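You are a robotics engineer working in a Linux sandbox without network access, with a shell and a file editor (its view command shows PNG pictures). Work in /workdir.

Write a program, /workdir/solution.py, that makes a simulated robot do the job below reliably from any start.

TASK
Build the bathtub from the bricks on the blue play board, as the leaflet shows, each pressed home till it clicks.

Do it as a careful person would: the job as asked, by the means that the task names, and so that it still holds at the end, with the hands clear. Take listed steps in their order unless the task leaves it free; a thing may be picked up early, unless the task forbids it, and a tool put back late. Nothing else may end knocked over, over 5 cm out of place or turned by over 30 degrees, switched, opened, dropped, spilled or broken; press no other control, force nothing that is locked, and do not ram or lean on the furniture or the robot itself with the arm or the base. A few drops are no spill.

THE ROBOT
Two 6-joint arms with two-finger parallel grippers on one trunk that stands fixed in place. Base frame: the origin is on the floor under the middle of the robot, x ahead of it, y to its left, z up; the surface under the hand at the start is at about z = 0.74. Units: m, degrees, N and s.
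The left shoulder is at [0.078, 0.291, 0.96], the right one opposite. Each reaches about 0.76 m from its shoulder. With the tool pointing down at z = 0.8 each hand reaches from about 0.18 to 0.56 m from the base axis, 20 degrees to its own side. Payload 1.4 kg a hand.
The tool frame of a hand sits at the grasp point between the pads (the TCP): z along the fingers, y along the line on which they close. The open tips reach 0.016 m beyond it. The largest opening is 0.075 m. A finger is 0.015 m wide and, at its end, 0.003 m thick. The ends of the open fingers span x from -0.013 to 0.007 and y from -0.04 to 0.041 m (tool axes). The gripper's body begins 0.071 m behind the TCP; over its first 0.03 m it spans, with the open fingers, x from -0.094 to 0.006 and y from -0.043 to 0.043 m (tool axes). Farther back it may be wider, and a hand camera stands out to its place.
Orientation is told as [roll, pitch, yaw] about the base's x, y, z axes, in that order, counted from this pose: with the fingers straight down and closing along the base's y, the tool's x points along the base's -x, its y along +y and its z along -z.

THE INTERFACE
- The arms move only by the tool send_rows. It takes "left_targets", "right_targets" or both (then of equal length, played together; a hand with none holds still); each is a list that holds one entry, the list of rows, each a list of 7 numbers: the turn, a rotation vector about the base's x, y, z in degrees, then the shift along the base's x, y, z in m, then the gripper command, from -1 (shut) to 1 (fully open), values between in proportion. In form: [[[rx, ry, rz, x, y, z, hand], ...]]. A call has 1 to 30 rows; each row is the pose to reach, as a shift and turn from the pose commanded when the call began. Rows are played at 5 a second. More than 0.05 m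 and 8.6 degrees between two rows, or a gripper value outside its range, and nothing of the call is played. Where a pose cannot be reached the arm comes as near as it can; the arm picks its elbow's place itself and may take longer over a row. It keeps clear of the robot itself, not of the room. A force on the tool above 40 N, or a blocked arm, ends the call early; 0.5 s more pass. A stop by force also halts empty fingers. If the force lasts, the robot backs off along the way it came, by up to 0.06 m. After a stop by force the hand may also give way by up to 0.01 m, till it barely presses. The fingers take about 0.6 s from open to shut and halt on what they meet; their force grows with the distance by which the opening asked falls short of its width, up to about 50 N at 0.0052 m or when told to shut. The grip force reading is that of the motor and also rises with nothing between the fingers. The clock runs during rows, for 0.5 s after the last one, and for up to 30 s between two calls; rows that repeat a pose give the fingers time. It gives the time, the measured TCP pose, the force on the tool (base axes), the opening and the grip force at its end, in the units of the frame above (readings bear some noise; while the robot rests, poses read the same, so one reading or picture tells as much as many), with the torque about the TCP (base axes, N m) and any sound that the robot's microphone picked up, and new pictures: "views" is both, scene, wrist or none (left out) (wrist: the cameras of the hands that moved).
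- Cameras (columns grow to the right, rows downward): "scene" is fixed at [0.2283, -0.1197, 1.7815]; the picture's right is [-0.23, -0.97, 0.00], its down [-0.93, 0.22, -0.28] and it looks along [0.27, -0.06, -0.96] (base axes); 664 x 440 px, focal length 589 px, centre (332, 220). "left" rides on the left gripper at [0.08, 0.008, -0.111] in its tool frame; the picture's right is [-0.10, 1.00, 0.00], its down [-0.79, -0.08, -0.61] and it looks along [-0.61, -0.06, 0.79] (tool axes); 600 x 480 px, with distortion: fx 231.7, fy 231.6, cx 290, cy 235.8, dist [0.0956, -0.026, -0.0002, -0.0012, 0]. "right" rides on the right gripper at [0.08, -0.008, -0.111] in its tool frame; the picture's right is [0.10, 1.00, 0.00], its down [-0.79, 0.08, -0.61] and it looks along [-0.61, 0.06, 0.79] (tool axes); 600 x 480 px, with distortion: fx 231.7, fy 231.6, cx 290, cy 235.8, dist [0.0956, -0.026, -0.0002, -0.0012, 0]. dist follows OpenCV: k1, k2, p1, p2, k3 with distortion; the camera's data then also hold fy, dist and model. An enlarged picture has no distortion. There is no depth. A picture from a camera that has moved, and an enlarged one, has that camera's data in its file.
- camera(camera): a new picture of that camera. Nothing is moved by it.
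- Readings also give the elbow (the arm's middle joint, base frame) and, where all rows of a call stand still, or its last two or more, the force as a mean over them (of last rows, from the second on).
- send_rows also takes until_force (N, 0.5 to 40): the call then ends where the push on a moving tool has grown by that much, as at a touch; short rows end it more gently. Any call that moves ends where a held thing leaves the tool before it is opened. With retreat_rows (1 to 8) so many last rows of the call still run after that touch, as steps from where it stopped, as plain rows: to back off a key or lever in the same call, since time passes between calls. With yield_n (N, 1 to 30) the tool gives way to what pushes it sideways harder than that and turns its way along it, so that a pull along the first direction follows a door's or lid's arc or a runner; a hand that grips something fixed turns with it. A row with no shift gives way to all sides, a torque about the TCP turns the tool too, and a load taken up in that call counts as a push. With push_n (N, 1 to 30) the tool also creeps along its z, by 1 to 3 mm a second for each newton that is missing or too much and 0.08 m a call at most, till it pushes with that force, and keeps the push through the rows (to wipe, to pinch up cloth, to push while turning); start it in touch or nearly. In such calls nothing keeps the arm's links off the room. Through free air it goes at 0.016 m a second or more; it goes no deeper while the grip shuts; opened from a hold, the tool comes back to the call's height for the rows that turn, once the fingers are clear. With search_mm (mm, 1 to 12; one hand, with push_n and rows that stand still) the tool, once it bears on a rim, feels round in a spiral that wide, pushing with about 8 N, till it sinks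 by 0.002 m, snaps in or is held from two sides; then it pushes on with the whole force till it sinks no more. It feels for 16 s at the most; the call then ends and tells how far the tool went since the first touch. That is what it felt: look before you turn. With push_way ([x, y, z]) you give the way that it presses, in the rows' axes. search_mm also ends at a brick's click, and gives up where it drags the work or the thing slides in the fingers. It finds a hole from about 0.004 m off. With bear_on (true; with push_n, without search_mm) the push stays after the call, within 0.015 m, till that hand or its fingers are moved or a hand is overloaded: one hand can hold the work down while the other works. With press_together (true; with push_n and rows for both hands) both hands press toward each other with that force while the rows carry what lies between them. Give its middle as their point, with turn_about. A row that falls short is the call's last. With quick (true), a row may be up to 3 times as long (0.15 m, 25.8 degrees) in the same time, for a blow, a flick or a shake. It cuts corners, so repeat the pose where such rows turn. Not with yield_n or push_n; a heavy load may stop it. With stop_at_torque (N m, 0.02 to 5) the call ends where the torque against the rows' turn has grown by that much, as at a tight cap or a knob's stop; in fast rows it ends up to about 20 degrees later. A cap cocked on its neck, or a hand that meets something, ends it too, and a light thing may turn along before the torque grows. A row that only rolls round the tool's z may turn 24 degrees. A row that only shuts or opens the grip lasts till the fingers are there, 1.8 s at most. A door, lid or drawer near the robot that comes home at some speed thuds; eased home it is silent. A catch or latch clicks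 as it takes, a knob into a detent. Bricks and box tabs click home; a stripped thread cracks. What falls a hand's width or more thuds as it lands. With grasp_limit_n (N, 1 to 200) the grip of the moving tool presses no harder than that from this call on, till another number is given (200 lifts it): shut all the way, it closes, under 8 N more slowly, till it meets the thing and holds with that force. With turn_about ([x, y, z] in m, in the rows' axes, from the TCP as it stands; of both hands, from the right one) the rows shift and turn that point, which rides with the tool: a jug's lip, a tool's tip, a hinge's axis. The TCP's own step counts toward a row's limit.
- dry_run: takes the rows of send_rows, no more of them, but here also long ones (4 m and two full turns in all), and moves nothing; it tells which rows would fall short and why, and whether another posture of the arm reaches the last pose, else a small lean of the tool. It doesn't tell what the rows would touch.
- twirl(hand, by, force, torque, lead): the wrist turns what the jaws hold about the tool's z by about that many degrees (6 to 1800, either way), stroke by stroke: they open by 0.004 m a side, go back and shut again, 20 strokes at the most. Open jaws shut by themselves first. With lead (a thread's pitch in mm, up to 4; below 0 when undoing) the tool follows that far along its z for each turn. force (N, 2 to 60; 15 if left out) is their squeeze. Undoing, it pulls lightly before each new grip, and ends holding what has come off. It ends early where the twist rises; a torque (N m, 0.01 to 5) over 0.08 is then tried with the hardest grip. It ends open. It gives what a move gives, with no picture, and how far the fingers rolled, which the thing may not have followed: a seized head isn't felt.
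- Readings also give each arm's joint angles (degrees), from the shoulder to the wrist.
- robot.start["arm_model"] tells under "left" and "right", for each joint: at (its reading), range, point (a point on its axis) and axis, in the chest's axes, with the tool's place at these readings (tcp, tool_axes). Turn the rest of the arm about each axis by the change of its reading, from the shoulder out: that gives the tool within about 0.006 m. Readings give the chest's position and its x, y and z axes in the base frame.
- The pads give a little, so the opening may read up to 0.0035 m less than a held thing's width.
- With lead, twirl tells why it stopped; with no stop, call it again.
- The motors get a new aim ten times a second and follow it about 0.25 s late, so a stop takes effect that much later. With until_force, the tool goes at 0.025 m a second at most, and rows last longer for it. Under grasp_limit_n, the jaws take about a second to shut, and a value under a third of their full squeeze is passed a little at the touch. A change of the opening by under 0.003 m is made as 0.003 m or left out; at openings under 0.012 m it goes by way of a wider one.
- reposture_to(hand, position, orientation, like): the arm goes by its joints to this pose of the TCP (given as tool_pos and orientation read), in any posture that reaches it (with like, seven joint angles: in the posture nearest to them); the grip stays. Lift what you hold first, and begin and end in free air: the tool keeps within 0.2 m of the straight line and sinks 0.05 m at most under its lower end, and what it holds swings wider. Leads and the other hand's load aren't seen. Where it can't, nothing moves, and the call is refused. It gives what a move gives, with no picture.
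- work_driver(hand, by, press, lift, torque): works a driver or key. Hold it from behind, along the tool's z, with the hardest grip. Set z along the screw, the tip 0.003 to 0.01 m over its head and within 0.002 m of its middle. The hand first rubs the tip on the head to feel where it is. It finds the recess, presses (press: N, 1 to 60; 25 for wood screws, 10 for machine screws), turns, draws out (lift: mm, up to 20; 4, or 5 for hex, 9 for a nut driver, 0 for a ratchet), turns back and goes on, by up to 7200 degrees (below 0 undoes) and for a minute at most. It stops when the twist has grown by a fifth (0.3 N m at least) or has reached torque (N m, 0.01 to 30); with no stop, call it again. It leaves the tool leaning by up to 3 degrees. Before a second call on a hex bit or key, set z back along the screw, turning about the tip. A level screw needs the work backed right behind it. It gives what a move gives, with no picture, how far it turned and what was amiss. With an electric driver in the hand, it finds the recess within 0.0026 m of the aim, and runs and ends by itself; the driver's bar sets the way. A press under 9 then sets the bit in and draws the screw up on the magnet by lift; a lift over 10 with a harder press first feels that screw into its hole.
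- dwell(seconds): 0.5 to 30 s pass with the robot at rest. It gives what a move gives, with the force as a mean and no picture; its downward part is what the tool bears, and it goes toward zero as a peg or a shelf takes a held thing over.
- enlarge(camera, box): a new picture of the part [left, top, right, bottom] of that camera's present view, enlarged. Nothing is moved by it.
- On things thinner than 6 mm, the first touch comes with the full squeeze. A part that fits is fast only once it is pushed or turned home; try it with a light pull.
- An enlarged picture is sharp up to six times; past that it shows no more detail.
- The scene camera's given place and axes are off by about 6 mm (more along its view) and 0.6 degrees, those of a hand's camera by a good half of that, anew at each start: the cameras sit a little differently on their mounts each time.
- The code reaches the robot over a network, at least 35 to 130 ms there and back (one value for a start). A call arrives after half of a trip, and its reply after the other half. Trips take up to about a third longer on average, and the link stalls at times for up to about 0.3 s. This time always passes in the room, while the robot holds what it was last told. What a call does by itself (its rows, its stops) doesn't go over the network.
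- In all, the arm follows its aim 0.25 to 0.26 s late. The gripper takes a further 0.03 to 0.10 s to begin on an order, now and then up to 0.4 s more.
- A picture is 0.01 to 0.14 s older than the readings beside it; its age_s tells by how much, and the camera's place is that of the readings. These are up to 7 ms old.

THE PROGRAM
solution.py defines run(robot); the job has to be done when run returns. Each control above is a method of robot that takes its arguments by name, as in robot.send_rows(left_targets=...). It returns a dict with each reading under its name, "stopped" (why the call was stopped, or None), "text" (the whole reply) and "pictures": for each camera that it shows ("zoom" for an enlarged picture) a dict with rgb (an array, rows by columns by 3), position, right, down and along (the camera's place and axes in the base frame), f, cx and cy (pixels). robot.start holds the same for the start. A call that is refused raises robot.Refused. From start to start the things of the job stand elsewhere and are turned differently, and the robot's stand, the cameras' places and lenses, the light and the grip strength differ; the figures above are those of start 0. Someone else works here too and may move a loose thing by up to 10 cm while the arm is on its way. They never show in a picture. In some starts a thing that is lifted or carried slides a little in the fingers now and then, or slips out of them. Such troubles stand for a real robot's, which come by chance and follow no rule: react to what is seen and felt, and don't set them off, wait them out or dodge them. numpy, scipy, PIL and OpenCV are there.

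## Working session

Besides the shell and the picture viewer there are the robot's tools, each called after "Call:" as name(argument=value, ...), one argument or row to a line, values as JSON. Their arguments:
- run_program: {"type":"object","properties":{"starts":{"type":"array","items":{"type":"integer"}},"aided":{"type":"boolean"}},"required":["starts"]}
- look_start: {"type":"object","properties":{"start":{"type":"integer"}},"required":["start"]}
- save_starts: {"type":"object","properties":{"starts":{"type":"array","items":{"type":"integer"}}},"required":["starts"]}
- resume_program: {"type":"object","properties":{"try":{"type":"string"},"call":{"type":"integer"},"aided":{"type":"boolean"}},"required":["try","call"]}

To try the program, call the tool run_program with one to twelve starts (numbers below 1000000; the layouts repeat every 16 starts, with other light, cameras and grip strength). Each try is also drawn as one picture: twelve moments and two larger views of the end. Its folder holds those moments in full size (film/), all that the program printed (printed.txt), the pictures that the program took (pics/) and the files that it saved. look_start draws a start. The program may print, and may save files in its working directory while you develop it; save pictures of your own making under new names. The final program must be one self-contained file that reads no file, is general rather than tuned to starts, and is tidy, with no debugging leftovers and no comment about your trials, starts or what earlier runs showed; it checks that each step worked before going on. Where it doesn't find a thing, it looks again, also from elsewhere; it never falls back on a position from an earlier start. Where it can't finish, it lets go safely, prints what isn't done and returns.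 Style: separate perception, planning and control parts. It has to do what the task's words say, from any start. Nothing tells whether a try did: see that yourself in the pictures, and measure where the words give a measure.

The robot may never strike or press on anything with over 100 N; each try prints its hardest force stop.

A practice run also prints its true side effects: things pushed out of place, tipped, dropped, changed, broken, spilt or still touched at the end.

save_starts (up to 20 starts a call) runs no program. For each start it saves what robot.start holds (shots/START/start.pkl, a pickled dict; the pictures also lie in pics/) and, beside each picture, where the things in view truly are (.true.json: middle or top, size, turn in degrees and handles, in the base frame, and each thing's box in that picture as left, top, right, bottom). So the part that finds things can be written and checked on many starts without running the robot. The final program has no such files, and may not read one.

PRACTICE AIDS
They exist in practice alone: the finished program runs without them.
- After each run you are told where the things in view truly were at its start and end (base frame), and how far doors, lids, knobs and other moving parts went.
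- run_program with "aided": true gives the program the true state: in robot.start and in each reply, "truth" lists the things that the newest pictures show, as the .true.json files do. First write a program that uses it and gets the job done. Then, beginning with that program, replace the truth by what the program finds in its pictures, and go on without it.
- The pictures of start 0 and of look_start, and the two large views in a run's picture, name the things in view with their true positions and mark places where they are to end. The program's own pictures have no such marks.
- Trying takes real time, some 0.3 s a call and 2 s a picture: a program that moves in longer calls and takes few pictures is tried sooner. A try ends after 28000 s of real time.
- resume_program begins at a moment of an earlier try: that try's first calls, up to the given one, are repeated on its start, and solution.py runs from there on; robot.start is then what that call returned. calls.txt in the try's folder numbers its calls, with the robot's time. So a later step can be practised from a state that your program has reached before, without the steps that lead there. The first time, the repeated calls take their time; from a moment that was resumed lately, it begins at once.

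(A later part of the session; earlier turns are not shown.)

```bash
cd /workdir/dev; cat g6_build.py
```

```text
# =============================================================================
# Control: the job
# =============================================================================

SURVEY_ROUNDS = ((0, 385), (12, 385), (6, 375), (-8, 300))
PRESSING, TAMPING = (29, 38), (24, 36)
JUST_GRIPPED, CARRIED = (3, 0.5, 0.1), (0.15, 0.5, 4)
FLUSH = 1.5
MOVES_PER_BRICK, SEARCHES = 16, 3


class Defeat(Exception):
    """The job cannot be finished."""


class Handler:
    """Looks at the table with the cameras of both hands, picks parts up and sets them down."""

    def __init__(self, robot):
        self.right, self.left = self.arms = Arm(robot, "right"), Arm(robot, "left")
        self.scene, self.rounds = Scene(), cycle(SURVEY_ROUNDS)
        self.active, self.held = None, None

    @property
    def held_place(self):
        return self.active.pose @ inverse(self.held.hold)

    @property
    def grip_is_empty(self):
        return self.active.width < self.held.grasp.width - 5

    def check_grip(self):
        if self.held is not None and self.grip_is_empty:
            raise Setback(f"the {self.held.part.kind} slipped out")

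    def travel(self, arm, goal, opening=None):
        """Move one arm to a pose over all parts, after the other arm has made room."""
        if self.active is not arm:
            self.active = self.left if arm is self.right else self.right
            self.travel(self.active, resting(self.active))
            self.active = arm
        scene, load = self.scene, []
        if self.held is not None:
            scene = scene.without(self.held.part)
            load = [apply(inverse(self.held.hold), self.held.part.model.edges[::8, :3])]
        arm.anchor()
        clear, onward = route(arm, scene, goal, max(arm.opening, opening or 0, arm.width), load)
        if clear and opening is not None:
            arm.follow(clear)
            clear = []
        arm.follow(clear + onward, opening)
        self.check_grip()

    def view_from(self, arm, tool):
        """A top view and the upright parts in it. Since they stand level, they also tell the arm's error."""
        self.travel(arm, tool)
        if not arm.calibrated:
            arm.calibrate()
        if arm.opening > 6:
            arm.rest(6, rows=3)
        view, board = arm.top_view(), self.scene.board
        found = find_upright(view, self.scene.built)
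        change = levelling([(part.place, in_room_axes(fit.information, view.camera),
                             BOARD if board is None else board.ground(part.middle)) for part, fit in found.items()],
                           arm.pose[:3, 3], (5, 3, 3))
        arm.correct(change @ arm.pose)
        view.camera = change @ view.camera
        for part in found:
            part.place = change @ part.place
        keep(view, found)
        return view, list(found)

    def survey(self, near=None):
        """Look the table over till all bricks are known, first around a point if one is given."""
        scene, views = self.scene, []
        for part in scene.parts:
            part.fresh = False
        stations = lookouts(self.arms, *next(self.rounds))
        if near is not None:
            stations.sort(key=lambda station: norm(station[1][:2, 3] - near[:2]))
            stations.insert(0, lookout_over(self.arms, near))
        for count, station in enumerate(stations + lookouts(self.arms, *next(self.rounds)), 1):
            views.append(self.view_from(*station))
            if scene.board is None and count >= len(stations):
                scene.board = find_board([board_rim(*view) for view in views])
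            if scene.board is not None:
                scene.take_in(views)
                views = []
                log('survey', 'missing', [str(k) for k in scene.missing])
                if not scene.missing:
                    return

    def screens(self, part):
        """The things that may hide some of a part, as (model, pose)."""
        carried = self.held.part if self.held is not None else None
        return [(other.model, self.held_place if other is carried else other.place)
                for other in self.scene.without(part).parts
                if other is carried or norm(other.middle - part.middle) < 130 and not other.lost]

    def sight(self, part, reach, region=None):
        """Find a part near its known place, mend that place and the arm's error by it, and give the picture."""
        arm = self.active
        for reach in (reach, 30):
            picture = arm.picture(part.corners if region is None else region, reach + 5)
            found = find_near(picture, part, reach, self.screens(part))
            if found is not None:
                break
        else:
            part.lost = True
            raise Setback(f"the {part.kind} is not where it was")
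        up = found.place[:3, :3] @ up_axis(part.place)
        part.level &= angle_between(up, Z) < 5 or self.held is not None
        if part.level:
            pivot = shift(*arm.pose[:3, 3])
            change = pivot @ pose(turn_onto(up, Z)) @ inverse(pivot)
            change = shift(0, 0, part.middle[2] - apply(change, found.middle)[2]) @ change
            arm.correct(change @ arm.pose)
            found.place, picture.camera = change @ found.place, change @ picture.camera
        log('  sight moved', found.middle - part.middle, 'yaw %.1f' % difference(found.place, part.place)[5], 'E', arm.error)
        self.scene.relocate(part, found.place)
        return picture

    def sight_held(self, picture=None, spreads=CARRIED):
        """Measure how the held part sits in the fingers; False if it is not seen there."""
        arm, held, tub = self.active, self.held, self.scene.tub
        picture = picture or arm.picture(apply(self.held_place, held.part.model.corners), 8)
        others = [(tub.model, tub.place)] if tub not in (None, held.part) else []
        hold = find_in_fingers(picture, arm.tool_in_camera, arm.width, held, spreads, others)
        if hold is not None:
            held.hold = hold
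        return hold is not None

    def pick(self, arm, part, grasp):
        """Take a part; False if it turns out to lie so that the grasp does not suit it."""
        log('PICK', part.kind, arm.side, 'at', part.middle, 'tilt %.0f' % part.tilt, 'studs' * grasp.by_studs, 'tool z', (part.place @ grasp.hold)[:3, 2], 't', arm.reply['time'])
        self.travel(arm, backed_off(part.place @ grasp.hold, 40), grasp.opening)
        close = neighbours(self.scene, part, grasp)
        picture = self.sight(part, 24, np.vstack([other.corners for other in (part, *close)]))
        for other in close:
            found = find_near(picture, other, 14, self.screens(other), least_edges=60)
            if found is not None:
                log('  neighbour moved', found.middle - other.middle)
                other.place = settled(found, self.scene.board, picture.camera[:3, 3]) if other.level else found.place
        opening = widest_opening(arm, self.scene, part, grasp)
        if opening is None:
            log('UNSUITED', arm.margin(part.place @ grasp.hold))
            return False
        tool = part.place @ grasp.hold
        arm.glide(backed_off(tool, 34), backed_off(tool, 9 if grasp.by_studs else 22), opening=opening)
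        self.sight(part, 6)
        if not self.home_in(part, grasp.hold, (1.8, 1.5 if grasp.by_studs else 3.5, 1.4), grasp.lands):
            log('UNSTRADDLED')
            arm.glide(backed_off(arm.pose, 40), free=False)
            return False
        arm.rest(0, rows=3)
        log('  shut w %.1f of %.1f' % (arm.width, grasp.width), 'from %.0f' % opening)
        if not -5 < arm.width - grasp.width < 2.5:
            arm.rest(opening, rows=3)
            raise Setback(f"the fingers did not close on the {part.kind}")
        error = difference(inverse(part.place @ grasp.hold) @ arm.pose, pose())
        hold = grasp.shut @ nudged(pose(), error * [1, 0, 1, 0, 1, 0])
        self.held = Held(part, grasp, hold, hold)
        self.sight_held(spreads=JUST_GRIPPED)
        self.held.anchor = self.held.hold
        lifted = shift(0, 0, 14) @ arm.pose
        arm.glide(lifted, backed_off(lifted, 12), pace=13)
        return True

    def home_in(self, part, hold, allowed, lands, region=None):
        """Bring the tool to a pose in a part's frame; False if its error stays larger than allowed."""
        arm = self.active
        arm.glide(shift(0, 0, -2.5 * lands) @ part.place @ hold, pace=6, free=False)
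        for attempt in range(7):
            self.sight(part, 6, region)
            error = apply(inverse(part.place @ hold), arm.pose[:3, 3])
            log('  at', error)
            if (np.abs(error) < allowed + attempt * np.array([0.2, 0.15, 0.2])).all():
                return True
            miss = difference(arm.pose, part.place @ hold)
            arm.trim(arm.pose[:3, 3], 0.7 * np.r_[miss[:3], 0], False, lands)
        return False

    def set_down(self, place):
        """Set the held part down, and see that it stands there."""
        arm, held, part = self.active, self.held, self.held.part
        self.travel(arm, shift(0, 0, 22) @ place @ held.hold)
        self.sight_held()
        arm.lower(place @ held.hold)
        log('DOWN', part.kind, difference(self.held_place, place), 't', arm.reply['time'])
        part.place = self.held_place
        part.place = settled(part, self.scene.board, part.middle + 1000 * Z)
        part.level, part.view, self.held = True, None, None
        arm.rest(held.grasp.opening, rows=3)
        arm.glide(backed_off(arm.pose, 12), backed_off(arm.pose, 40), free=False)
        self.sight(part, 14)

    def let_go(self):
        """Let go of the held brick on the tub, and raise the hand."""
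        arm, held, self.held = self.active, self.held, None
        self.scene.loose.remove(held.part)
        arm.rest(release_opening(held.grasp), rows=3)
        arm.glide(shift(0, 0, 26) @ arm.pose, pace=9, free=False)

    def empty_hand(self):
        """Put down what the hand still holds, and draw it back. A brick that the studs may hold stays on them."""
        arm, held = self.active, self.held
        if held is not None:
            arm.rest(0)
            if self.grip_is_empty:
                held.part.lost, self.held = True, None
            elif held.perched:
                arm.lower(arm.pose)
                self.let_go()
            else:
                arm.glide(shift(0, 0, 25) @ arm.pose, free=False)
                spots = parking_spots(self.right, self.scene.board, arm.pose[:3, 3]) * (held.part.kind != BASE)
                place = plan_set_down(arm, self.scene, held.part, held.grasp, spots)
                return self.set_down(held.part.place if place is None else place)
        if arm.pose[2, 3] < BOARD + 140:
            arm.glide(backed_off(arm.pose, 35), free=False)


class Builder(Handler):
    """Works through the leaflet with the right arm."""

    def __init__(self, robot):
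        super().__init__(robot)
        self.planner, self.setbacks = Planner(self.arms, self.scene), (Setback, robot.Refused)
        self.fastened, self.searches = 0, 0

    @property
    def unclicked(self):
        """How many bricks on the tub are not home: each clicks as it goes home, and pops if it comes loose again."""
        return self.scene.built - sum(arm.clicks - arm.pops for arm in self.arms)

    def over_seat(self, step, height, shy=0.0):
        """The tool's pose with the held brick over its place, shy of the bricks beside it."""
        away = -shy * sum((direction for direction, _ in walls(step)), np.zeros(3))
        return self.scene.tub.place @ shift(*away + height * Z) @ step.place @ self.held.hold

    def around(self, step):
        """The corners of the region around a step's place."""
        x, y = np.maximum(step.kind.half[:2] + 2, 38)
        return apply(self.scene.tub.place @ step.place, list(product((-x, x), (-y, y), (0, 20))))

    def gauge(self, step, reach):
        """Where the held brick is from its place, seen in one picture of both."""
        tub = self.scene.tub
        self.check_grip()
        region = np.vstack([self.around(step), apply(self.held_place, self.held.part.model.corners)])
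        picture = self.sight(tub, reach, region)
        if not self.sight_held(picture) and reach > 8:
            raise Setback(f"the {step.kind} does not sit in the fingers as it should")
        reading = Reading(step, tub.place, self.held_place, picture.camera[:3, 3])
        log(' gauge', reading.error, 'h %.2f x %.2f lean %.2f' % (reading.centred_height, reading.across, reading.lean), 'level', reading.level, 't', self.right.reply['time'])
        return reading

    def set_brick(self, step):
        """Bring the held brick onto its studs, press it home and let go."""
        arm, held, scene = self.right, self.held, self.scene
        log('SET', step.kind)
        self.travel(arm, self.over_seat(step, max(scene.tub.model.high[2] - step.place[2, 3], 0) + 12, 2))
        self.gauge(step, 20)
        for _ in range(6):
            if finger_room(step, held.hold, held.grasp) < 0.3 or angle_between(held.hold[:3, 2], -Z) > 7:
                raise Setback(f"the {step.kind} has slid in the fingers")
            self.approach(step)
            held.perched = True
            if self.seat(step):
                self.let_go()
                return scene.add_brick()
            if self.is_caught(step):
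                self.let_go()
                return self.adopt(step)
            held.perched = False
            log('ANEW')
        raise Setback(f"the {step.kind} would not go onto its studs")

    def approach(self, step):
        """Lower the held brick onto its place in stages."""
        arm = self.right
        wall = max([STUD_HEIGHT] + [height for _, height in walls(step)])
        for height in (wall + 6, STUD_HEIGHT + 6) if wall > 10 else (wall + 5,):
            arm.glide(self.over_seat(step, height, 2.5 if wall > 10 else 0.6), free=False)
            if height > wall:
                arm.anchor()
            self.gauge(step, 5)
        arm.glide(self.over_seat(step, -1, 0.3), pace=5, free=False)

    def seat(self, step):
        """Hop the held brick about till the studs enter it, and press it; whether it clicked home."""
        arm, last, action, presses, stuck, clicked, doubt = self.right, None, None, 0, 0, False, 1.5
        for _ in range(26):
            reading = self.gauge(step, 4)
            if clicked and reading.is_home(2.3):
                return True
            if action == "hop":
                presses, stuck = (presses, stuck + 1) if reading.is_like(last) else (0, 0)
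            if action == "lower" and reading.height > last.height - 1:
                doubt = reading.clearance + 1
            on_studs = reading.on_studs(0.2 * min(stuck, 3))
            if reading.astray and not on_studs or presses > 3 or presses > 1 and reading.is_home(FLUSH):
                return False
            if on_studs and (action != "press" or presses == 1 and reading.centred_height < 3.7):
                action, presses, clicks = "press", presses + 1, arm.clicks
                arm.press(reading.middle, PRESSING[presses > 1], -reading.error[3:])
                clicked |= arm.clicks > clicks
            elif reading.clearance > doubt:
                action = "lower"
                arm.glide(self.over_seat(step, -1), pace=5, free=False)
            else:
                feeling = np.r_[0.45 * turn(137 * presses * Z)[0, :2], 0, 0] * (presses > 1)
                again, action = action == "hop" and reading.level == last.level, "hop"
                log('   hop', reading.miss + feeling, 'lift %.2f' % arm.lift, arm.slack[:, 3:].ravel())
                arm.trim(reading.place[:3, 3], reading.miss + feeling, again, True)
            last = reading
        return False

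    def is_caught(self, step):
        """Whether the studs hold the held brick: lifted a little, it does not come away from the tub."""
        arm, before = self.right, self.gauge(step, 4)
        if before.is_home(FLUSH) or before.height > 9:
            return before.is_home(FLUSH)
        start = arm.pose
        arm.glide(shift(0, 0, 10) @ start, pace=5, free=False)
        caught = self.gauge(step, 6).height < before.height + 2.5
        log('CAUGHT' if caught else 'FREE', difference(arm.pose, start))
        if caught:
            arm.lower(start, 12)
        return caught

    def hover(self, step):
        """Hold the shut fingers over a step's place. Give their pose on its brick, and a picture of the place."""
        tub, tool = self.scene.tub, plan_tamping(self.right, self.scene, step)
        if tool is None:
            raise Setback(f"the place of the {step.kind} is out of reach")
        self.travel(self.right, backed_off(tub.place @ tool, 25), 0)
        return tool, self.sight(tub, 20, self.around(step))

    def tamp(self, step, tool, force):
        """Press a step's brick with the shut fingertips that hover over it; whether something was heard."""
        arm, tub = self.right, self.scene.tub
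        sounds = arm.clicks + arm.pops
        log('TAMP', step.kind, LEAFLET.index(step), 'unclicked', self.unclicked, 'call', arm.robot.calls)
        arm.glide(backed_off(tub.place @ tool, 9), pace=8, free=False)
        self.sight(tub, 6, self.around(step))
        if self.home_in(tub, tool, (2.2, 1.6, 5), True, self.around(step)):
            arm.press(apply(arm.pose, TIP * Z), force)
        arm.glide(shift(0, 0, 25) @ arm.pose, pace=9, free=False)
        return arm.clicks + arm.pops > sounds

    def adopt(self, step):
        """See to a brick that may be on the tub but has not clicked: tamp it home, or else list it as a loose one."""
        scene = self.scene
        brick = Part(step.kind, scene.tub.place @ step.place, model_of(step.kind))
        scene.loose.append(brick)
        log('ADOPT', step.kind)
        for force in (*TAMPING, None):
            tool, picture = self.hover(step)
            height = height_on_tub(picture, step, scene.tub)
            if height is None or height < FLUSH or force is None:
                break
            self.tamp(step, tool, force)
        scene.loose.remove(brick)
        if height is not None and height < FLUSH:
            return scene.add_brick()
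        brick.place = scene.tub.place @ shift(0, 0, STUD_HEIGHT) @ step.place
        brick = find_near(picture, brick, 25, [(scene.tub.model, scene.tub.place)], least_edges=40)
        scene.loose += [brick] * (brick is not None)

    def fasten(self):
        """Tamp the bricks that were set last, till all are known to be home."""
        scene = self.scene
        log('DONE', scene.built, 'unclicked', self.unclicked, 't', self.right.reply['time'], 'call', self.right.robot.calls, 'rt %.0f' % (time.time() - T0))
        if self.unclicked > 0:
            steps = [step for step in reversed(LEAFLET[:scene.built]) if plan_tamping(self.right, scene, step) is not None]
            for force, step in product(TAMPING, steps[:5]):
                for _ in range(4):
                    if self.unclicked <= 0 or not self.tamp(step, self.hover(step)[0], force):
                        break
            log('FASTENED unclicked', self.unclicked)
        self.fastened = scene.built

    def advance(self):
        """Make the next move that the job needs."""
        scene, planner, step = self.scene, self.planner, LEAFLET[self.scene.built]
        if not scene.known(step.kind):
            raise Setback(f"the {step.kind} is not in sight")
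        move = planner.next_move()
        if move is None:
            planner.failures.clear()
            raise Setback(f"no grasp leads on toward setting the {step.kind}")
        move.part.place = move.start
        planner.failures[move.arm, move.grasp] += 1
        if not self.pick(move.arm, move.part, move.grasp):
            return
        if move.goal is None:
            self.set_brick(step)
        else:
            self.set_down(move.goal)
        if move.part is scene.tub:
            scene.tub.place, planner.has_moved_base = facing_right(scene.tub.place, scene.built), True
        planner.failures.clear()

    def recover(self):
        """Empty the hand and look again: first where the hand is, and at last on the tub for the next brick."""
        scene, near = self.scene, None
        if scene.board is not None:
            near = self.active.pose[:3, 3]
            self.empty_hand()
        for _ in range(SEARCHES):
            self.survey(near)
            wanted = [step for step in LEAFLET[scene.built:][:1] if step.kind in scene.missing]
            if wanted and scene.known(BASE) and plan_tamping(self.right, scene, wanted[0]) is not None:
                self.adopt(wanted[0])
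            unseen = [kind for kind in scene.needed[:2] if not scene.known(kind)]
            if not unseen:
                return
        raise Defeat(f"the {unseen[0]} is nowhere to be seen")

    def build(self):
        """Set all bricks, with a new look at the table after each setback."""
        moves, in_doubt = 0, True
        while self.fastened < len(LEAFLET):
            built = self.scene.built
            try:
                if in_doubt:
                    self.recover()
                    in_doubt = False
                log('== call', self.right.robot.calls, 'cpu %.0f rt %.0f' % (time.process_time(), time.time() - T0), freeze(self))
                if self.fastened < self.scene.built:
                    self.fasten()
                else:
                    self.advance()
            except self.setbacks as setback:
                print(f"Looking again, because {setback}.")
                log('SETBACK call', self.right.robot.calls)
                in_doubt = True
            moves = moves + 1 if self.scene.built == built else 0
            if moves >= MOVES_PER_BRICK:
                raise Defeat("no move leads on")

    def withdraw(self):
        """Empty the hand and take it away from the table."""
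        for action in [self.empty_hand] * (self.held is not None) + [lambda: self.travel(self.right, resting(self.right))]:
            try:
                action()
            except self.setbacks as setback:
                print(f"While drawing back, {setback}.")


def run(robot):
    robot = rec(robot)
    builder = Builder(robot)
    try:
        builder.build()
    except Defeat as defeat:
        print(f"Giving up, because {defeat}.")
    builder.withdraw()
    left = [f"{step.kind} (step {step.number})" for step in LEAFLET[builder.scene.built:]]
    if left:
        print("Not set: " + ", ".join(left))
    if builder.unclicked > 0:
        print(f"Not heard to click home: {builder.unclicked} of the bricks on the tub.")
    elif not left:
        print("The bathtub is built; every brick has clicked home.")
    log(dump(builder))
```

```bash
cd /workdir/dev; cat g3_survey.py
```

```text
# =============================================================================
# Perception: finding bricks and the board from above
# =============================================================================

SCALE = 2.0
STUD_LEVEL = BOARD + 17
VIEW_LIMITS = np.array([310, 200])


@cache
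def model_of(kind):
    return Model([(kind, pose())], 1.5 if kind.studs_x < 6 else 2.0, 16 if len(kind.studs) < 10 else 12)


@cache
def tub_model(count):
    """The base with the first so many bricks of the leaflet on it."""
    return Model([(BASE, pose())] + [(step.kind, step.place) for step in LEAFLET[:count]])


@dataclass(eq=False)
class Part:
    """A brick, or the base with all that is built on it, somewhere in the room."""

    kind: Kind
    place: np.ndarray
    model: Model
    evidence: float = 0.0
    level: bool = False
    fresh: bool = False
    view: object = None
    lost: bool = False

    @property
    def middle(self):
        return apply(self.place, [0, 0, self.kind.height / 2])

    @property
    def corners(self):
        return apply(self.place, self.model.corners)

    @property
    def tilt(self):
        return angle_between(self.place[:3, 2], Z)

    @property
    def outline(self):
        return cv2.convexHull(apply(self.place, self.kind.corners)[:, :2].astype(np.float32))

    def overlaps(self, other):
        if self.kind == other.kind and norm(self.middle - other.middle) < (14 if self.view is other.view else 40):
            return True
        shared = cv2.intersectConvexConvex(self.outline, other.outline)[0]
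        return shared > 0.3 * min(cv2.contourArea(self.outline), cv2.contourArea(other.outline))


def top_view(tiles, camera):
    """Join pictures from one camera pose into one that looks straight down from there."""
    f = SCALE * (camera[2, 3] - STUD_LEVEL)
    axes = turn(heading(camera[:3, 0]) * Z) @ np.diag([1.0, -1, -1])
    to_view = axes.T @ camera[:3, :3]
    rays = np.vstack([tile.ray(np.array([[0, 0], [0, 1], [1, 0], [1, 1]]) * tile.size) for tile in tiles]) @ to_view.T
    corners = np.clip(f * rays[:, :2] / np.maximum(rays[:, 2:], 0.05), -VIEW_LIMITS * SCALE, VIEW_LIMITS * SCALE)
    origin, size = corners.min(0), tuple(np.ptp(corners, axis=0).astype(int))
    lens = np.array([[f, 0, -origin[0]], [0, f, -origin[1]], [0, 0, 1]])
    canvas, covered = np.zeros((*size[::-1], 3), np.float32), np.zeros(size[::-1], bool)
    for tile in tiles:
        warp = lens @ to_view @ np.linalg.inv([[tile.f, 0, tile.centre[0]], [0, tile.f, tile.centre[1]], [0, 0, 1]])
        colours = cv2.warpPerspective(tile.rgb, warp, size, flags=cv2.INTER_CUBIC, borderMode=cv2.BORDER_REPLICATE)
        valid = cv2.warpPerspective(1 - tile.blocked, warp, size, flags=cv2.INTER_NEAREST) > 0
        shared = valid & covered
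        gain = canvas[shared].mean(0) / colours[shared].mean(0) if shared.sum() > 200 else 1.0
        canvas[valid & ~covered] = (colours * gain)[valid & ~covered]
        covered |= valid
    view = Picture(np.clip(canvas, 0, 255).astype(np.uint8), f, -origin, pose(axes, camera[:3, 3]))
    view.blocked = cv2.dilate((~covered).astype(np.uint8), np.ones((7, 7), np.uint8))
    return view


def on_level(view, pixels, height):
    """The points of the room that show at these pixels, if they lie at this height."""
    rays = view.ray(pixels) @ view.camera[:3, :3].T
    return view.camera[:3, 3] + rays * (height - view.camera[2, 3]) / rays[..., 2:]


def hue(colour):
    colour = np.asarray(colour, float) + 4
    return colour / colour.sum(-1, keepdims=True)


def hue_error(hues, kind):
    """How far hues are from a kind's own; 1 where they are nearer to that of another kind of the same size."""
    errors = {other: np.linalg.norm(hues - hue(COLOURS[other.colour]), axis=-1)
              for other in KINDS if np.array_equal(other.half, kind.half)}
    return np.where(errors[kind] <= np.min(list(errors.values()), axis=0), errors[kind], 1.0)


def find_studs(view):
    """Pixels and colours of the studs in a top view: a dark hole inside a round rim."""
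    log = np.log(view.smooth)
    gx, gy = cv2.Sobel(log, cv2.CV_32F, 1, 0, scale=1 / 8), cv2.Sobel(log, cv2.CV_32F, 0, 1, scale=1 / 8)
    mean = np.ones((1, 3), np.float32) / 3
    xx, yy, xy, gx, gy = [cv2.transform(v, mean) for v in (gx * gx, gy * gy, gx * gy, gx, gy)]
    weight = ((view.blocked == 0) / (xx + yy + 0.02 ** 2)).astype(np.float32)
    y, x = np.mgrid[-13:14, -13:14] / SCALE
    angle, score = np.arctan2(y, x), 0
    for field, radius, pattern in ((0.7 * gx * weight ** 0.5, HOLE_RADIUS, np.cos(angle)),
                                   (0.7 * gy * weight ** 0.5, HOLE_RADIUS, np.sin(angle)),
                                   (0.3 * (xx - yy) * weight, STUD_RADIUS, np.cos(2 * angle)),
                                   (0.6 * xy * weight, STUD_RADIUS, np.sin(2 * angle))):
        ring = np.exp(-0.5 * ((np.hypot(x, y) - radius) / 0.35) ** 2)
        score = score + cv2.filter2D(field, -1, (ring * pattern / ring.sum()).astype(np.float32))
    rows, columns = np.nonzero((score >= cv2.dilate(score, np.ones((29, 29), np.uint8))) & (score > 0.57))
    return np.c_[columns, rows].astype(float), cv2.blur(view.rgb, (13, 13))[rows, columns]


def stud_grids(pixels, colours):
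    """Studs of one colour on a common grid, each group as their numbers and their cells."""
    points, hues = pixels / SCALE, hue(colours)
    alike = np.linalg.norm(hues[:, None] - hues, axis=2) < 0.1
    misfit = np.abs(np.linalg.norm(points[:, None] - points, axis=2) - PITCH) + 99 * ~alike
    grids = []
    for seed, partner in sorted(zip(*np.nonzero(np.triu(misfit < 2.5))), key=misfit.__getitem__):
        if any(seed in cells and partner in cells for cells in grids):
            continue
        along = points[partner] - points[seed]
        axes = np.array([along, PITCH * unit(along[::-1] * [1, -1])])
        cells, queue = {seed: np.zeros(2, int)}, [seed]
        for stud in queue:
            for move in ((1, 0), (-1, 0), (0, 1), (0, -1), (2, 0), (-2, 0)):
                miss = np.linalg.norm(points - points[stud] - move @ axes, axis=1) + 99 * ~alike[stud]
                if miss.min() < 2.5 and miss.argmin() not in cells:
                    cells[miss.argmin()] = cells[stud] + move
                    queue.append(miss.argmin())
        grids.append(cells)
    grids += [{i: np.zeros(2, int)} for i in range(len(points)) if not any(i in cells for cells in grids)]
    return [(list(cells), np.array(list(cells.values()))) for cells in grids]


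def grid_places(view, kind, pixels, cells):
    """Level poses of a brick that explain a grid of studs and leave no stud in plain view unfound."""
    top = kind.height + STUD_HEIGHT
    points = on_level(view, pixels, BOARD + top)[:, :2] @ [1, 1j]
    studs = kind.studs + top * Z
    for quarter in range(2 if kind.symmetry == 180 else 1):
        grid = PITCH * (cells @ [1, 1j]) * 1j ** quarter
        grid -= grid.real.min() + 1j * grid.imag.min()
        yaw = np.angle(np.vdot(grid - grid.mean(), points - points.mean()))
        for corner in studs[:, :2] @ [1, 1j]:
            own = grid + corner
            if own.real.max() < kind.half[0] and own.imag.max() < kind.half[1]:
                origin = points.mean() - own.mean() * np.exp(1j * yaw)
                place = pose(turn(np.degrees(yaw) * Z), (origin.real, origin.imag, BOARD))
                shown = view.usable(view.project(apply(inverse(view.camera) @ place, studs)), 10)
                if len(cells) >= max(0.72 * shown.sum(), 0.5 * len(studs)):
                    yield place


def green_patches(view):
    """For each green area: its points in the room, and the direction of its straight sides."""
    colours = cv2.blur(view.rgb, (5, 5)).astype(np.float32) + 4
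    green = (colours[..., 1] > 1.3 * np.maximum(colours[..., 0], colours[..., 2])) & (view.blocked == 0)
    green = cv2.morphologyEx(green.astype(np.uint8), cv2.MORPH_OPEN, np.ones((5, 5), np.uint8))
    count, labels = cv2.connectedComponents(cv2.dilate(green, np.ones((41, 41), np.uint8)))
    for label in range(1, count):
        rows, columns = np.nonzero(green * (labels == label))
        if len(rows) > 3000:
            pixels = np.c_[columns, rows]
            hull = cv2.convexHull(pixels)[:, 0]
            rim = np.vstack([np.linspace(a, b, int(norm(b - a) / 4) + 1) for a, b in zip(hull, np.roll(hull, 1, 0))])
            rim = rim[(cv2.dilate(view.blocked, np.ones((11, 11), np.uint8)) == 0)[tuple(rim.astype(int).T[::-1])]]
            points, rim = on_level(view, pixels[::5], BOARD + PLATE), on_level(view, rim, BOARD + PLATE)

            def straightness(yaw):
                own = (rim @ turn(yaw * Z))[:, :2]
                return np.exp(-np.minimum(own - own.min(0), own.max(0) - own) / 1.5).sum()

            if len(rim) > 20:
                yield points, max(np.arange(0, 90, 0.5), key=straightness)


def base_places(points, yaw):
    """Level poses in which the base covers these points and is flush with them on two sides."""
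    for axes in (turn(yaw * Z), turn((yaw + 90) * Z)):
        low, high = np.percentile(points @ axes, (0.2, 99.8), axis=0)
        spare = (BASE.half - (high - low) / 2)[:2]
        if spare.min() > -9:
            for offset in product(*[(-room, room) if room > 2.5 else (0,) for room in spare]):
                yield pose(axes, axes @ np.r_[(low + high)[:2] / 2 + offset, BOARD])


def fit_part(view, kind, model, place, level=False):
    """Fit a part near a pose in the room; its evidence is the share of its edges that the picture shows."""
    back = inverse(view.camera)
    shifts, turns = ((20, 20, 0.3), (0.2, 0.2, 20)) if level else ((20, 20, 6), (6, 6, 20))
    fit = refine(view, model, back @ place, (8, 6, 4, 4, 3, 2, 2), prior=belief(back @ place, back[:3, :3], shifts, turns))
    evidence = fit.support.sum() / len(model.seen_from(inverse(fit.place)[:3, 3]))
    return Part(kind, view.camera @ fit.place, model, evidence, level, True, view.token), fit


def find_tub(view, built):
    """The base with so many bricks on it, found by its colour, with its fit."""
    model, back, found = tub_model(built), inverse(view.camera), []
    for points, yaw in green_patches(view):
        for place, half_turn in product(base_places(points, yaw), (0,) if is_symmetric(built) else (0, 180)):
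            place = back @ facing_right(place @ spin(Z, half_turn), built)
            fit = track(view, model, place, 6, belief(place, back[:3, :3], (10, 10, 4), (2, 2, 4)))
            if fit.score > 0.45:
                found.append(fit_part(view, BASE, model, view.camera @ fit.place))
    found = [(part, fit) for part, fit in found if fit.score > 0.6 and part.evidence > 0.35]
    return sorted(found, key=lambda entry: -entry[1].score)[:1]


def find_upright(view, built):
    """The tub and all bricks of a top view that show their studs, each with its fit."""
    pixels, colours = find_studs(view)
    found = dict(find_tub(view, built))
    for members, cells in stud_grids(pixels, colours):
        colour = np.median(hue(colours[members]), axis=0)
        for kind in KINDS:
            if kind != BASE and hue_error(colour, kind) < 0.14:
                for place in grid_places(view, kind, pixels[members], cells):
                    part, fit = fit_part(view, kind, model_of(kind), place)
                    if fit.score < 0.78:
                        top = shift(*apply(place, kind.height * Z))
                        leaning = fit_part(view, kind, part.model, top @ spin(Y, -16) @ inverse(top) @ place)
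                        part, fit = max((part, fit), leaning, key=lambda entry: entry[1].score)
                    if fit.score > 0.6 and part.evidence > 0.5:
                        found[part] = fit
    return {part: found[part] for part in without_doubles(found)}


def find_again(view, part):
    """A known part, if the view shows it at or near its place."""
    back = inverse(view.camera)
    place = back @ part.place
    fit = track(view, part.model, place, 14, belief(place, back[:3, :3], (10, 10, 3), (1, 1, 4)))
    evidence = fit.support.sum() / len(part.model.seen_from(inverse(fit.place)[:3, 3]))
    again = Part(part.kind, view.camera @ fit.place, part.model, evidence - 0.1, part.level, True, view.token)
    if part.level:
        sight = again.middle - view.camera[:3, 3]
        again.place = shift(*sight * (part.middle[2] - again.middle[2]) / sight[2]) @ again.place
    return [again] if evidence > 0.55 and (part.kind == BASE or has_colour(view, again)) else []


def cover(view, parts):
    """A mask of the pixels that these parts take up."""
    mask = np.zeros_like(view.blocked)
    for part in parts:
        for kind, place in part.model.members:
            corners = kind.corners + np.sign(kind.corners - Z) * [1.5, 1.5, 0] + (kind.corners * Z > 0) * STUD_HEIGHT
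            pixels = view.project(apply(inverse(view.camera) @ part.place @ place, corners))
            cv2.fillConvexPoly(mask, cv2.convexHull(np.clip(pixels, -1e4, 1e4).round().astype(np.int32)), 1)
    return mask


def has_colour(view, part):
    mask, pixels = 0 * view.blocked, view.project(apply(inverse(view.camera) @ part.place, part.model.edges[:, :3]))
    cv2.fillConvexPoly(mask, cv2.convexHull(np.clip(pixels, -1e4, 1e4).round().astype(np.int32)), 1)
    errors = hue_error(hue(view.smooth[mask > view.blocked] - 14), part.kind)
    return len(errors) > 0 and np.percentile(errors, 30) < 0.11


def find_toppled(view, kind, known, board):
    """Bricks of a kind that lie on a side or on their studs, away from the known parts."""
    masked = view.masked(view.blocked | cover(view, known))
    back, model, guesses = inverse(view.camera), model_of(kind), []
    attitudes = [spin(X, 180)] + [spin(X, 90), spin(Y, 90)][:(kind.height == BRICK) + (kind.studs_x == 2 * kind.studs_y)]
    middle = on_level(view, view.size / 2, TABLE)
    for attitude in attitudes:
        for yaw in np.arange(0, 360, min(15, 180 / kind.half[0])):
            place = set_on(spin(Z, yaw) @ attitude, kind, (*middle[:2], (TABLE + BOARD) / 2))
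            rows = model.seen_from(apply(inverse(place), middle + 5000 * Z))
            upper = apply(place, rows[:, :3])[:, 2] > apply(place, model.centre)[2] - 3
            rows = rows[upper & (np.abs(rows[:, 3:6] @ place[2, :3]) < 0.5)]
            table = slide(masked, rows[::1 + len(rows) // 120], back @ place, view.size.max() / 2, 4)
            guesses += [(value, view.camera @ moved_in_view(view, model, back @ place, pixels))
                        for value, pixels in peaks(table, 2, 4)]
    found = []
    for _, place in sorted(guesses, key=lambda guess: -guess[0])[:12]:
        for level in (False, True):
            part = Part(kind, place, model)
            part, _ = fit_part(masked, kind, model, settled(part, board, view.camera[:3, 3]), level)
            place = part.place
        before_leaflet = part.middle[0] < np.polyval(board.back, part.middle[1]) + 35
        if part.evidence > 0.58 and before_leaflet and has_colour(masked, part):
            found.append(part)
    return without_doubles(found)


def set_on(place, kind, spot):
    """The pose with this orientation that has the brick's middle over a spot and its lowest point on it."""
    points = np.vstack([kind.corners, kind.studs + (kind.height + STUD_HEIGHT) * Z]) @ place[:3, :3].T
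    return pose(place[:3, :3], np.asarray(spot) - np.r_[points[:8, :2].mean(0), points[:, 2].min()])


def up_axis(place):
    """The axis of a brick's own frame that points most nearly upward."""
    index = np.abs(place[2, :3]).argmax()
    return np.eye(3)[index] * np.sign(place[2, index])


def settled(part, board, eye):
    """A part's pose, set level on the ground along the line of sight."""
    place = part.place
    if part.kind.round and abs(place[2, 2]) < 0.7:
        place = place @ spin(Z, heading(place[2, :2]) - 90)
    place = pose(turn_onto(place[:3, :3] @ up_axis(place), Z) @ place[:3, :3])
    ground = float(board.ground(part.middle))
    height = Part(part.kind, set_on(place, part.kind, ground * Z), part.model).middle[2]
    middle = eye + (part.middle - eye) * (height - eye[2]) / (part.middle[2] - eye[2])
    return set_on(place, part.kind, (*middle[:2], ground))


def grounded(view, part, board):
    """The part level on its ground, unless the view plainly shows it leaning."""
    place = settled(part, board, view.camera[:3, 3])
    level, _ = fit_part(view, part.kind, part.model, place, level=True)
    if level.evidence > part.evidence - 0.03 or part.tilt < 2.5:
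        level.place = settled(level, board, view.camera[:3, 3])
        return level
    rise = TABLE - apply(part.place, part.kind.corners)[:, 2].min()
    if rise > -6:
        sight = part.middle - view.camera[:3, 3]
        part.place = shift(*sight * rise / sight[2]) @ part.place
    return part


def without_doubles(parts):
    kept = []
    for part in sorted(parts, key=lambda p: (p.lost, p.kind != BASE, -p.evidence - 0.3 * p.fresh)):
        if not any(part.overlaps(other) for other in kept):
            kept.append(part)
    return kept


def levelling(sightings, pivot, spreads):
    """The rise and the tilt about the pivot that set parts level on their ground.

    A sighting is a pose, its information matrix in the room's axes, and the height of its ground."""
    terms = []
    for place, information, ground in sightings:
        spread = 4 * np.linalg.inv(information + 1e-3 * np.eye(6))[2:5, 2:5] + np.diag([0.3, 0.1, 0.1]) ** 2
        x, y = np.radians(place[:2, 3] - pivot[:2])
        terms.append((np.array([[1, y, -x], [0, 1, 0], [0, 0, 1]]), np.linalg.inv(spread),
                      np.r_[ground - place[2, 3], turn_of(turn_onto(place[:3, 2], Z))[:2]]))
    change = np.zeros(3)
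    for width in (30, 15, 8, 4, 3, 3):
        matrix, pull = np.diag(np.asarray(spreads, float) ** -2), np.zeros(3)
        for jacobian, weight, miss in terms:
            rest = miss - jacobian @ change
            weight = weight / (1 + rest @ weight @ rest / width ** 2)
            matrix, pull = matrix + jacobian.T @ weight @ jacobian, pull + jacobian.T @ weight @ miss
        change = np.linalg.solve(matrix, pull)
    return shift(*pivot + change[0] * Z) @ pose(turn([*change[1:], 0])) @ shift(*-pivot)


def in_room_axes(information, camera):
    axes = np.kron(np.eye(2), camera[:3, :3])
    return axes @ information @ axes.T


@dataclass
class Board:
    """The play board: its front and back edges as lines x(y), and its ends."""

    front: np.ndarray
    back: np.ndarray
    ends: tuple

    def ground(self, points):
        x, y = np.asarray(points)[..., 0], np.asarray(points)[..., 1]
        inside = (x > np.polyval(self.front, y)) & (x < np.polyval(self.back, y))
        return np.where(inside & (y > self.ends[0]) & (y < self.ends[1]), BOARD, TABLE)


def board_rim(view, parts):
    """Points of the room where the blue board meets the table, each with its outward direction."""
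    free = (view.blocked | cv2.dilate(cover(view, parts), np.ones((9, 9), np.uint8))) == 0
    smooth = cv2.blur(view.smooth, (5, 5))
    blueness = np.log(smooth[..., 2] / smooth[..., 0])
    neutral = blueness[free & (np.abs(blueness) < 0.25)]
    blue = free & (blueness > (np.median(neutral) if len(neutral) else 0) + 0.24)
    blue = cv2.morphologyEx(blue.astype(np.uint8), cv2.MORPH_OPEN, np.ones((21, 21), np.uint8))
    table = cv2.morphologyEx((free & (blue == 0)).astype(np.uint8), cv2.MORPH_OPEN, np.ones((15, 15), np.uint8))
    rows, columns = np.nonzero(blue & cv2.dilate(table, np.ones((3, 3), np.uint8)))
    soft = cv2.blur(table.astype(np.float32) - blue, (15, 15))
    outward = unit(np.c_[cv2.Sobel(soft, -1, 1, 0)[rows, columns], cv2.Sobel(soft, -1, 0, 1)[rows, columns]])
    return np.c_[on_level(view, np.c_[columns, rows], BOARD)[:, :2], outward @ view.camera[:2, :2].T]


def find_board(rims):
    rim = np.vstack(rims)
    lines = []
    for side in (-1, 1):
        points = rim[side * rim[:, 2] > 0.95]
        if len(points) < 200:
            return None
        line = np.array([0, np.median(points[:, 0])])
        for width in (25, 10):
            near = points[np.abs(points[:, 0] - np.polyval(line, points[:, 1])) < width]
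            line = np.polyfit(near[:, 1], near[:, 0], 1)
        lines.append((line, near[:, 1]))
    return Board(lines[0][0], lines[1][0], tuple(np.percentile(np.r_[lines[0][1], lines[1][1]], (0.5, 99.5))))


def track(picture, model, place, reach, prior, screens=(), turns=(0,)):
    """Find a model within reach (mm) of a pose in the camera's frame, also turned about the room's upright."""
    centre, upright = apply(place, model.centre), picture.camera[2, :3]
    pixels = reach * picture.f / centre[2]
    step = 2 if pixels < 40 else 4
    guesses = []
    for angle in turns:
        guess = shift(*centre) @ spin(upright, angle) @ shift(*-centre) @ place
        rows = visible_edges(picture, model, guess, screens)
        rows = rows[::1 + len(rows) // 700]
        table = slide(picture, rows, guess, pixels, step, np.where(rows[:, 6] == OUTLINE, 2.0, 1.0))
        guesses += [(value, moved_in_view(picture, model, guess, offset))
                    for value, offset in peaks(table, 3, step)]
    guesses.sort(key=lambda guess: -guess[0])
    best = None
    for _, guess in guesses[:5]:
        fit = refine(picture, model, guess, (10, 7, 5, 4, 3, 2, 2), screens, (guess, prior[1]))
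        if best is None or fit.score > best.score:
            best = fit
        if best.score > 0.8 or reach < 7 and best.score > 0.6:
            break
    return best_of_neighbours(picture, model, best, prior, screens)


def best_of_neighbours(picture, model, fit, prior, screens):
    """Studs repeat, so a fit may be whole studs off: move it by a stud while that fits better."""
    kind = model.members[0][0]
    moves = [sign * PITCH * axis for axis, studs in ((X, kind.studs_x), (Y, kind.studs_y)) if studs > 1
             for sign in (-1, 1)]
    while fit.score > 0.35 and fit.weakest < 0.8 * fit.score:
        places = [fit.place @ shift(*move) for move in moves]
        others = [refine(picture, model, place, (4, 2), screens, (place, prior[1])) for place in places]
        better = max(others, key=lambda other: other.score, default=fit)
        if better.score < fit.score + 0.015:
            break
        fit = refine(picture, model, better.place, (3, 2), screens, (better.place, prior[1]))
    return fit


def find_near(picture, part, reach, others, least_edges=12):
    """The part as it is seen near its known place, or None; others are the (model, pose) pairs that may hide it."""
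    back = inverse(picture.camera)
    if apply(back @ part.place, part.model.centre)[2] < 40:
        return None
    tilt = 1.5 if part.level else 4
    prior = belief(back @ part.place, back[:3, :3], (15, 15, 4), (tilt, tilt, 6))
    turns = (0, -4, 4) if reach > 10 and part.kind.studs_x > 2 else (0,)
    screens = [(model, back @ place) for model, place in others]
    fit = track(picture, part.model, back @ part.place, reach, prior, screens, turns)
    found = replace(part, place=picture.camera @ fit.place)
    show(picture, fit, 'sight')
    log(' fit', part.kind, '%.2f/%.2f' % (fit.score, fit.weakest), len(fit.rows), '' if part.kind == BASE or has_colour(picture, found) else 'NOCOLOUR')
    if fit.score < (0.57 if reach > 10 else 0.5) or len(fit.rows) < least_edges:
        return None
    return found if part.kind == BASE or fit.weakest > 0.3 and (reach < 10 or has_colour(picture, found)) else None


@dataclass
class Held:
    """A part in the fingers: the tool's pose in the part's frame, as last seen and as first gripped."""

    part: Part
    grasp: object
    hold: np.ndarray
    anchor: np.ndarray
    perched: bool = False


def find_in_fingers(picture, tool, opening, held, spreads, others):
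    """The tool's pose in the held part's frame, or None; tool is its pose in the camera's frame.

    A picture tells little of a small brick's distance and lean. But the pads keep it square, and as a rule
    where they took it, within these spreads along the tool's axes."""
    model = held.part.model.facing(apply(held.anchor, inverse(tool)[:3, 3] * [1, 0, 1]))
    screens = [(other, inverse(picture.camera) @ place) for other, place in others]
    screens.append((Fingers(picture, tool, opening), tool))
    picture, place = picture.masked(0 * picture.blocked), tool @ inverse(held.hold)
    gripped = belief(tool @ inverse(held.anchor), tool[:3, :3], spreads, (0.2, 0.8, 0.2), apply(tool, 12 * Z))
    fit = refine(picture, model, place, (8, 6, 4, 3, 2, 2), screens, gripped)
    if fit.score < 0.8:
        free = track(picture, model, place, 10, belief(place, tool[:3, :3], (3, 1, 3), (1, 5, 1)), screens)
        again = refine(picture, model, free.place, (4, 3, 2, 2), screens, gripped)
        log('  free %.2f again %.2f first %.2f' % (free.score, again.score, fit.score))
        fit = max((fit, 0.0), (again, 0.02), (free, 0.15), key=lambda entry: entry[0].score - entry[1])[0]
    show(picture, fit, 'held')
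    log(' held %.2f/%.2f' % (fit.score, fit.weakest), 'slid', difference(inverse(tool) @ fit.place, inverse(held.anchor)), 'w %.1f' % opening)
    return inverse(fit.place) @ tool if fit.score > 0.52 else None


def height_on_tub(picture, step, tub):
    """How high a step's brick stands over its place, if it is seen squarely there; the tub's model is without it."""
    seat, model = inverse(picture.camera) @ tub.place @ step.place, model_of(step.kind)
    screens = [(tub.model, inverse(picture.camera) @ tub.place)]
    prior = belief(seat @ shift(0, 0, 2), seat[:3, :3], (0.04, 0.04, 4), (0.5, 1, 0.2))
    fit = max((refine(picture, model, seat @ shift(0, 0, height), (6, 4, 3, 2), screens, prior) for height in (0, 2, 4)),
              key=lambda option: option.score)
    height = apply(inverse(seat), fit.place[:3, 3])[2]
    show(picture, fit, 'seated')
    log(' seated %.2f height %.2f' % (fit.score, height), len(fit.rows))
    return height if fit.score > 0.68 and -2 < height < 6 else None


@cache
def walls(step):
    """The bricks right beside a step's place, as (direction in the base's frame, height over the place)."""
    model, built = model_of(step.kind), tub_model(LEAFLET.index(step))
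    rim = apply(step.place, model.edges[model.edges[:, 2] == 0, :3])
    found = []
    for direction in (X, -X, Y, -Y):
        heights = [height for height in (PLATE, 2 * PLATE, BRICK)
                   if built.distance(rim + 2 * direction + (height - 1) * Z).min() == 0]
        found += [(direction, max(heights))] if heights else []
    return found


@cache
def footing(step):
    """The studs that a step's brick goes onto, in the frame of its place."""
    studs = np.vstack([apply(inverse(step.place) @ place, kind.studs + kind.height * Z)
                       for kind, place in tub_model(LEAFLET.index(step)).members])
    return studs[(np.abs(studs) < [*step.kind.half[:2], 1]).all(1)]


class Reading:
    """Where a brick is seen from its place. Its distance from the camera is less sure than its direction."""

    def __init__(self, step, tub, place, eye):
        seat = tub @ step.place
        self.place, self.error = place, difference(place, seat)
        self.error[5] *= step.kind.symmetry > 1
        sight = apply(place, step.kind.height * Z) - eye
        self.slope = sight[:2] / -sight[2]
        self.walls = [(tub[:2, :3] @ direction, height) for direction, height in walls(step)]
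        studs = footing(step) @ seat[:3, :3].T
        self.middle = seat[:3, 3] + studs.mean(0)
        self.lean = float(-np.cross(np.radians(self.error[3:]), studs)[:, 2].min())
        self.twist = float(np.radians(abs(self.error[5])) * np.linalg.norm(studs, axis=1).max())
        self.height = self.error[2]
        self.centred_height = self.height + self.error[:2] @ self.slope / (self.slope @ self.slope)
        self.across = norm(self.aside(self.centred_height))

    def aside(self, height):
        """How far the brick is to the side of its place, if it truly is this high over it."""
        return self.error[:2] + (self.height - height) * self.slope

    @property
    def level(self):
        """The height of what is most likely to bear the brick: its studs or a brick beside it."""
        levels = [STUD_HEIGHT]
        for direction, height in self.walls:
            levels += [level for level, overlap in ((height, 0.2), (height + STUD_HEIGHT, 3.0))
                       if self.aside(level + self.lean) @ direction + self.twist > overlap]
        return min(levels, key=lambda level: abs(self.height - self.lean - 0.4 - level))

    @property
    def clearance(self):
        """How high the brick seems to hang over that level."""
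        return self.height - self.lean - 0.4 - self.level

    @property
    def miss(self):
        """The error (x, y, z, yaw) that a hop has to mend."""
        height = self.height - 0.4 if self.clearance > 4.5 else self.level + self.lean
        return np.r_[self.aside(height), 0, self.error[5] * (self.twist > 0.12)]

    def on_studs(self, leeway=0.0):
        """Whether the brick sits so squarely on its studs that they may have entered it."""
        highest = min([7.5] + [height - 0.8 for _, height in self.walls]) if self.centred_height > 2.4 - leeway else 3
        misfits = (self.across - 0.6, self.twist - 0.5, self.centred_height - self.lean - 4.5, self.height - highest)
        return max(misfits) < leeway

    @property
    def astray(self):
        return self.lean > 0.9 or norm(self.error[3:5]) > 3 or norm(self.error[:2]) > 4.5

    def is_like(self, other):
        return norm(self.aside(STUD_HEIGHT) - other.aside(STUD_HEIGHT)) < 0.15

    def is_home(self, tolerance):
        return max(self.centred_height + self.lean, self.across, self.height / 2) < tolerance
```

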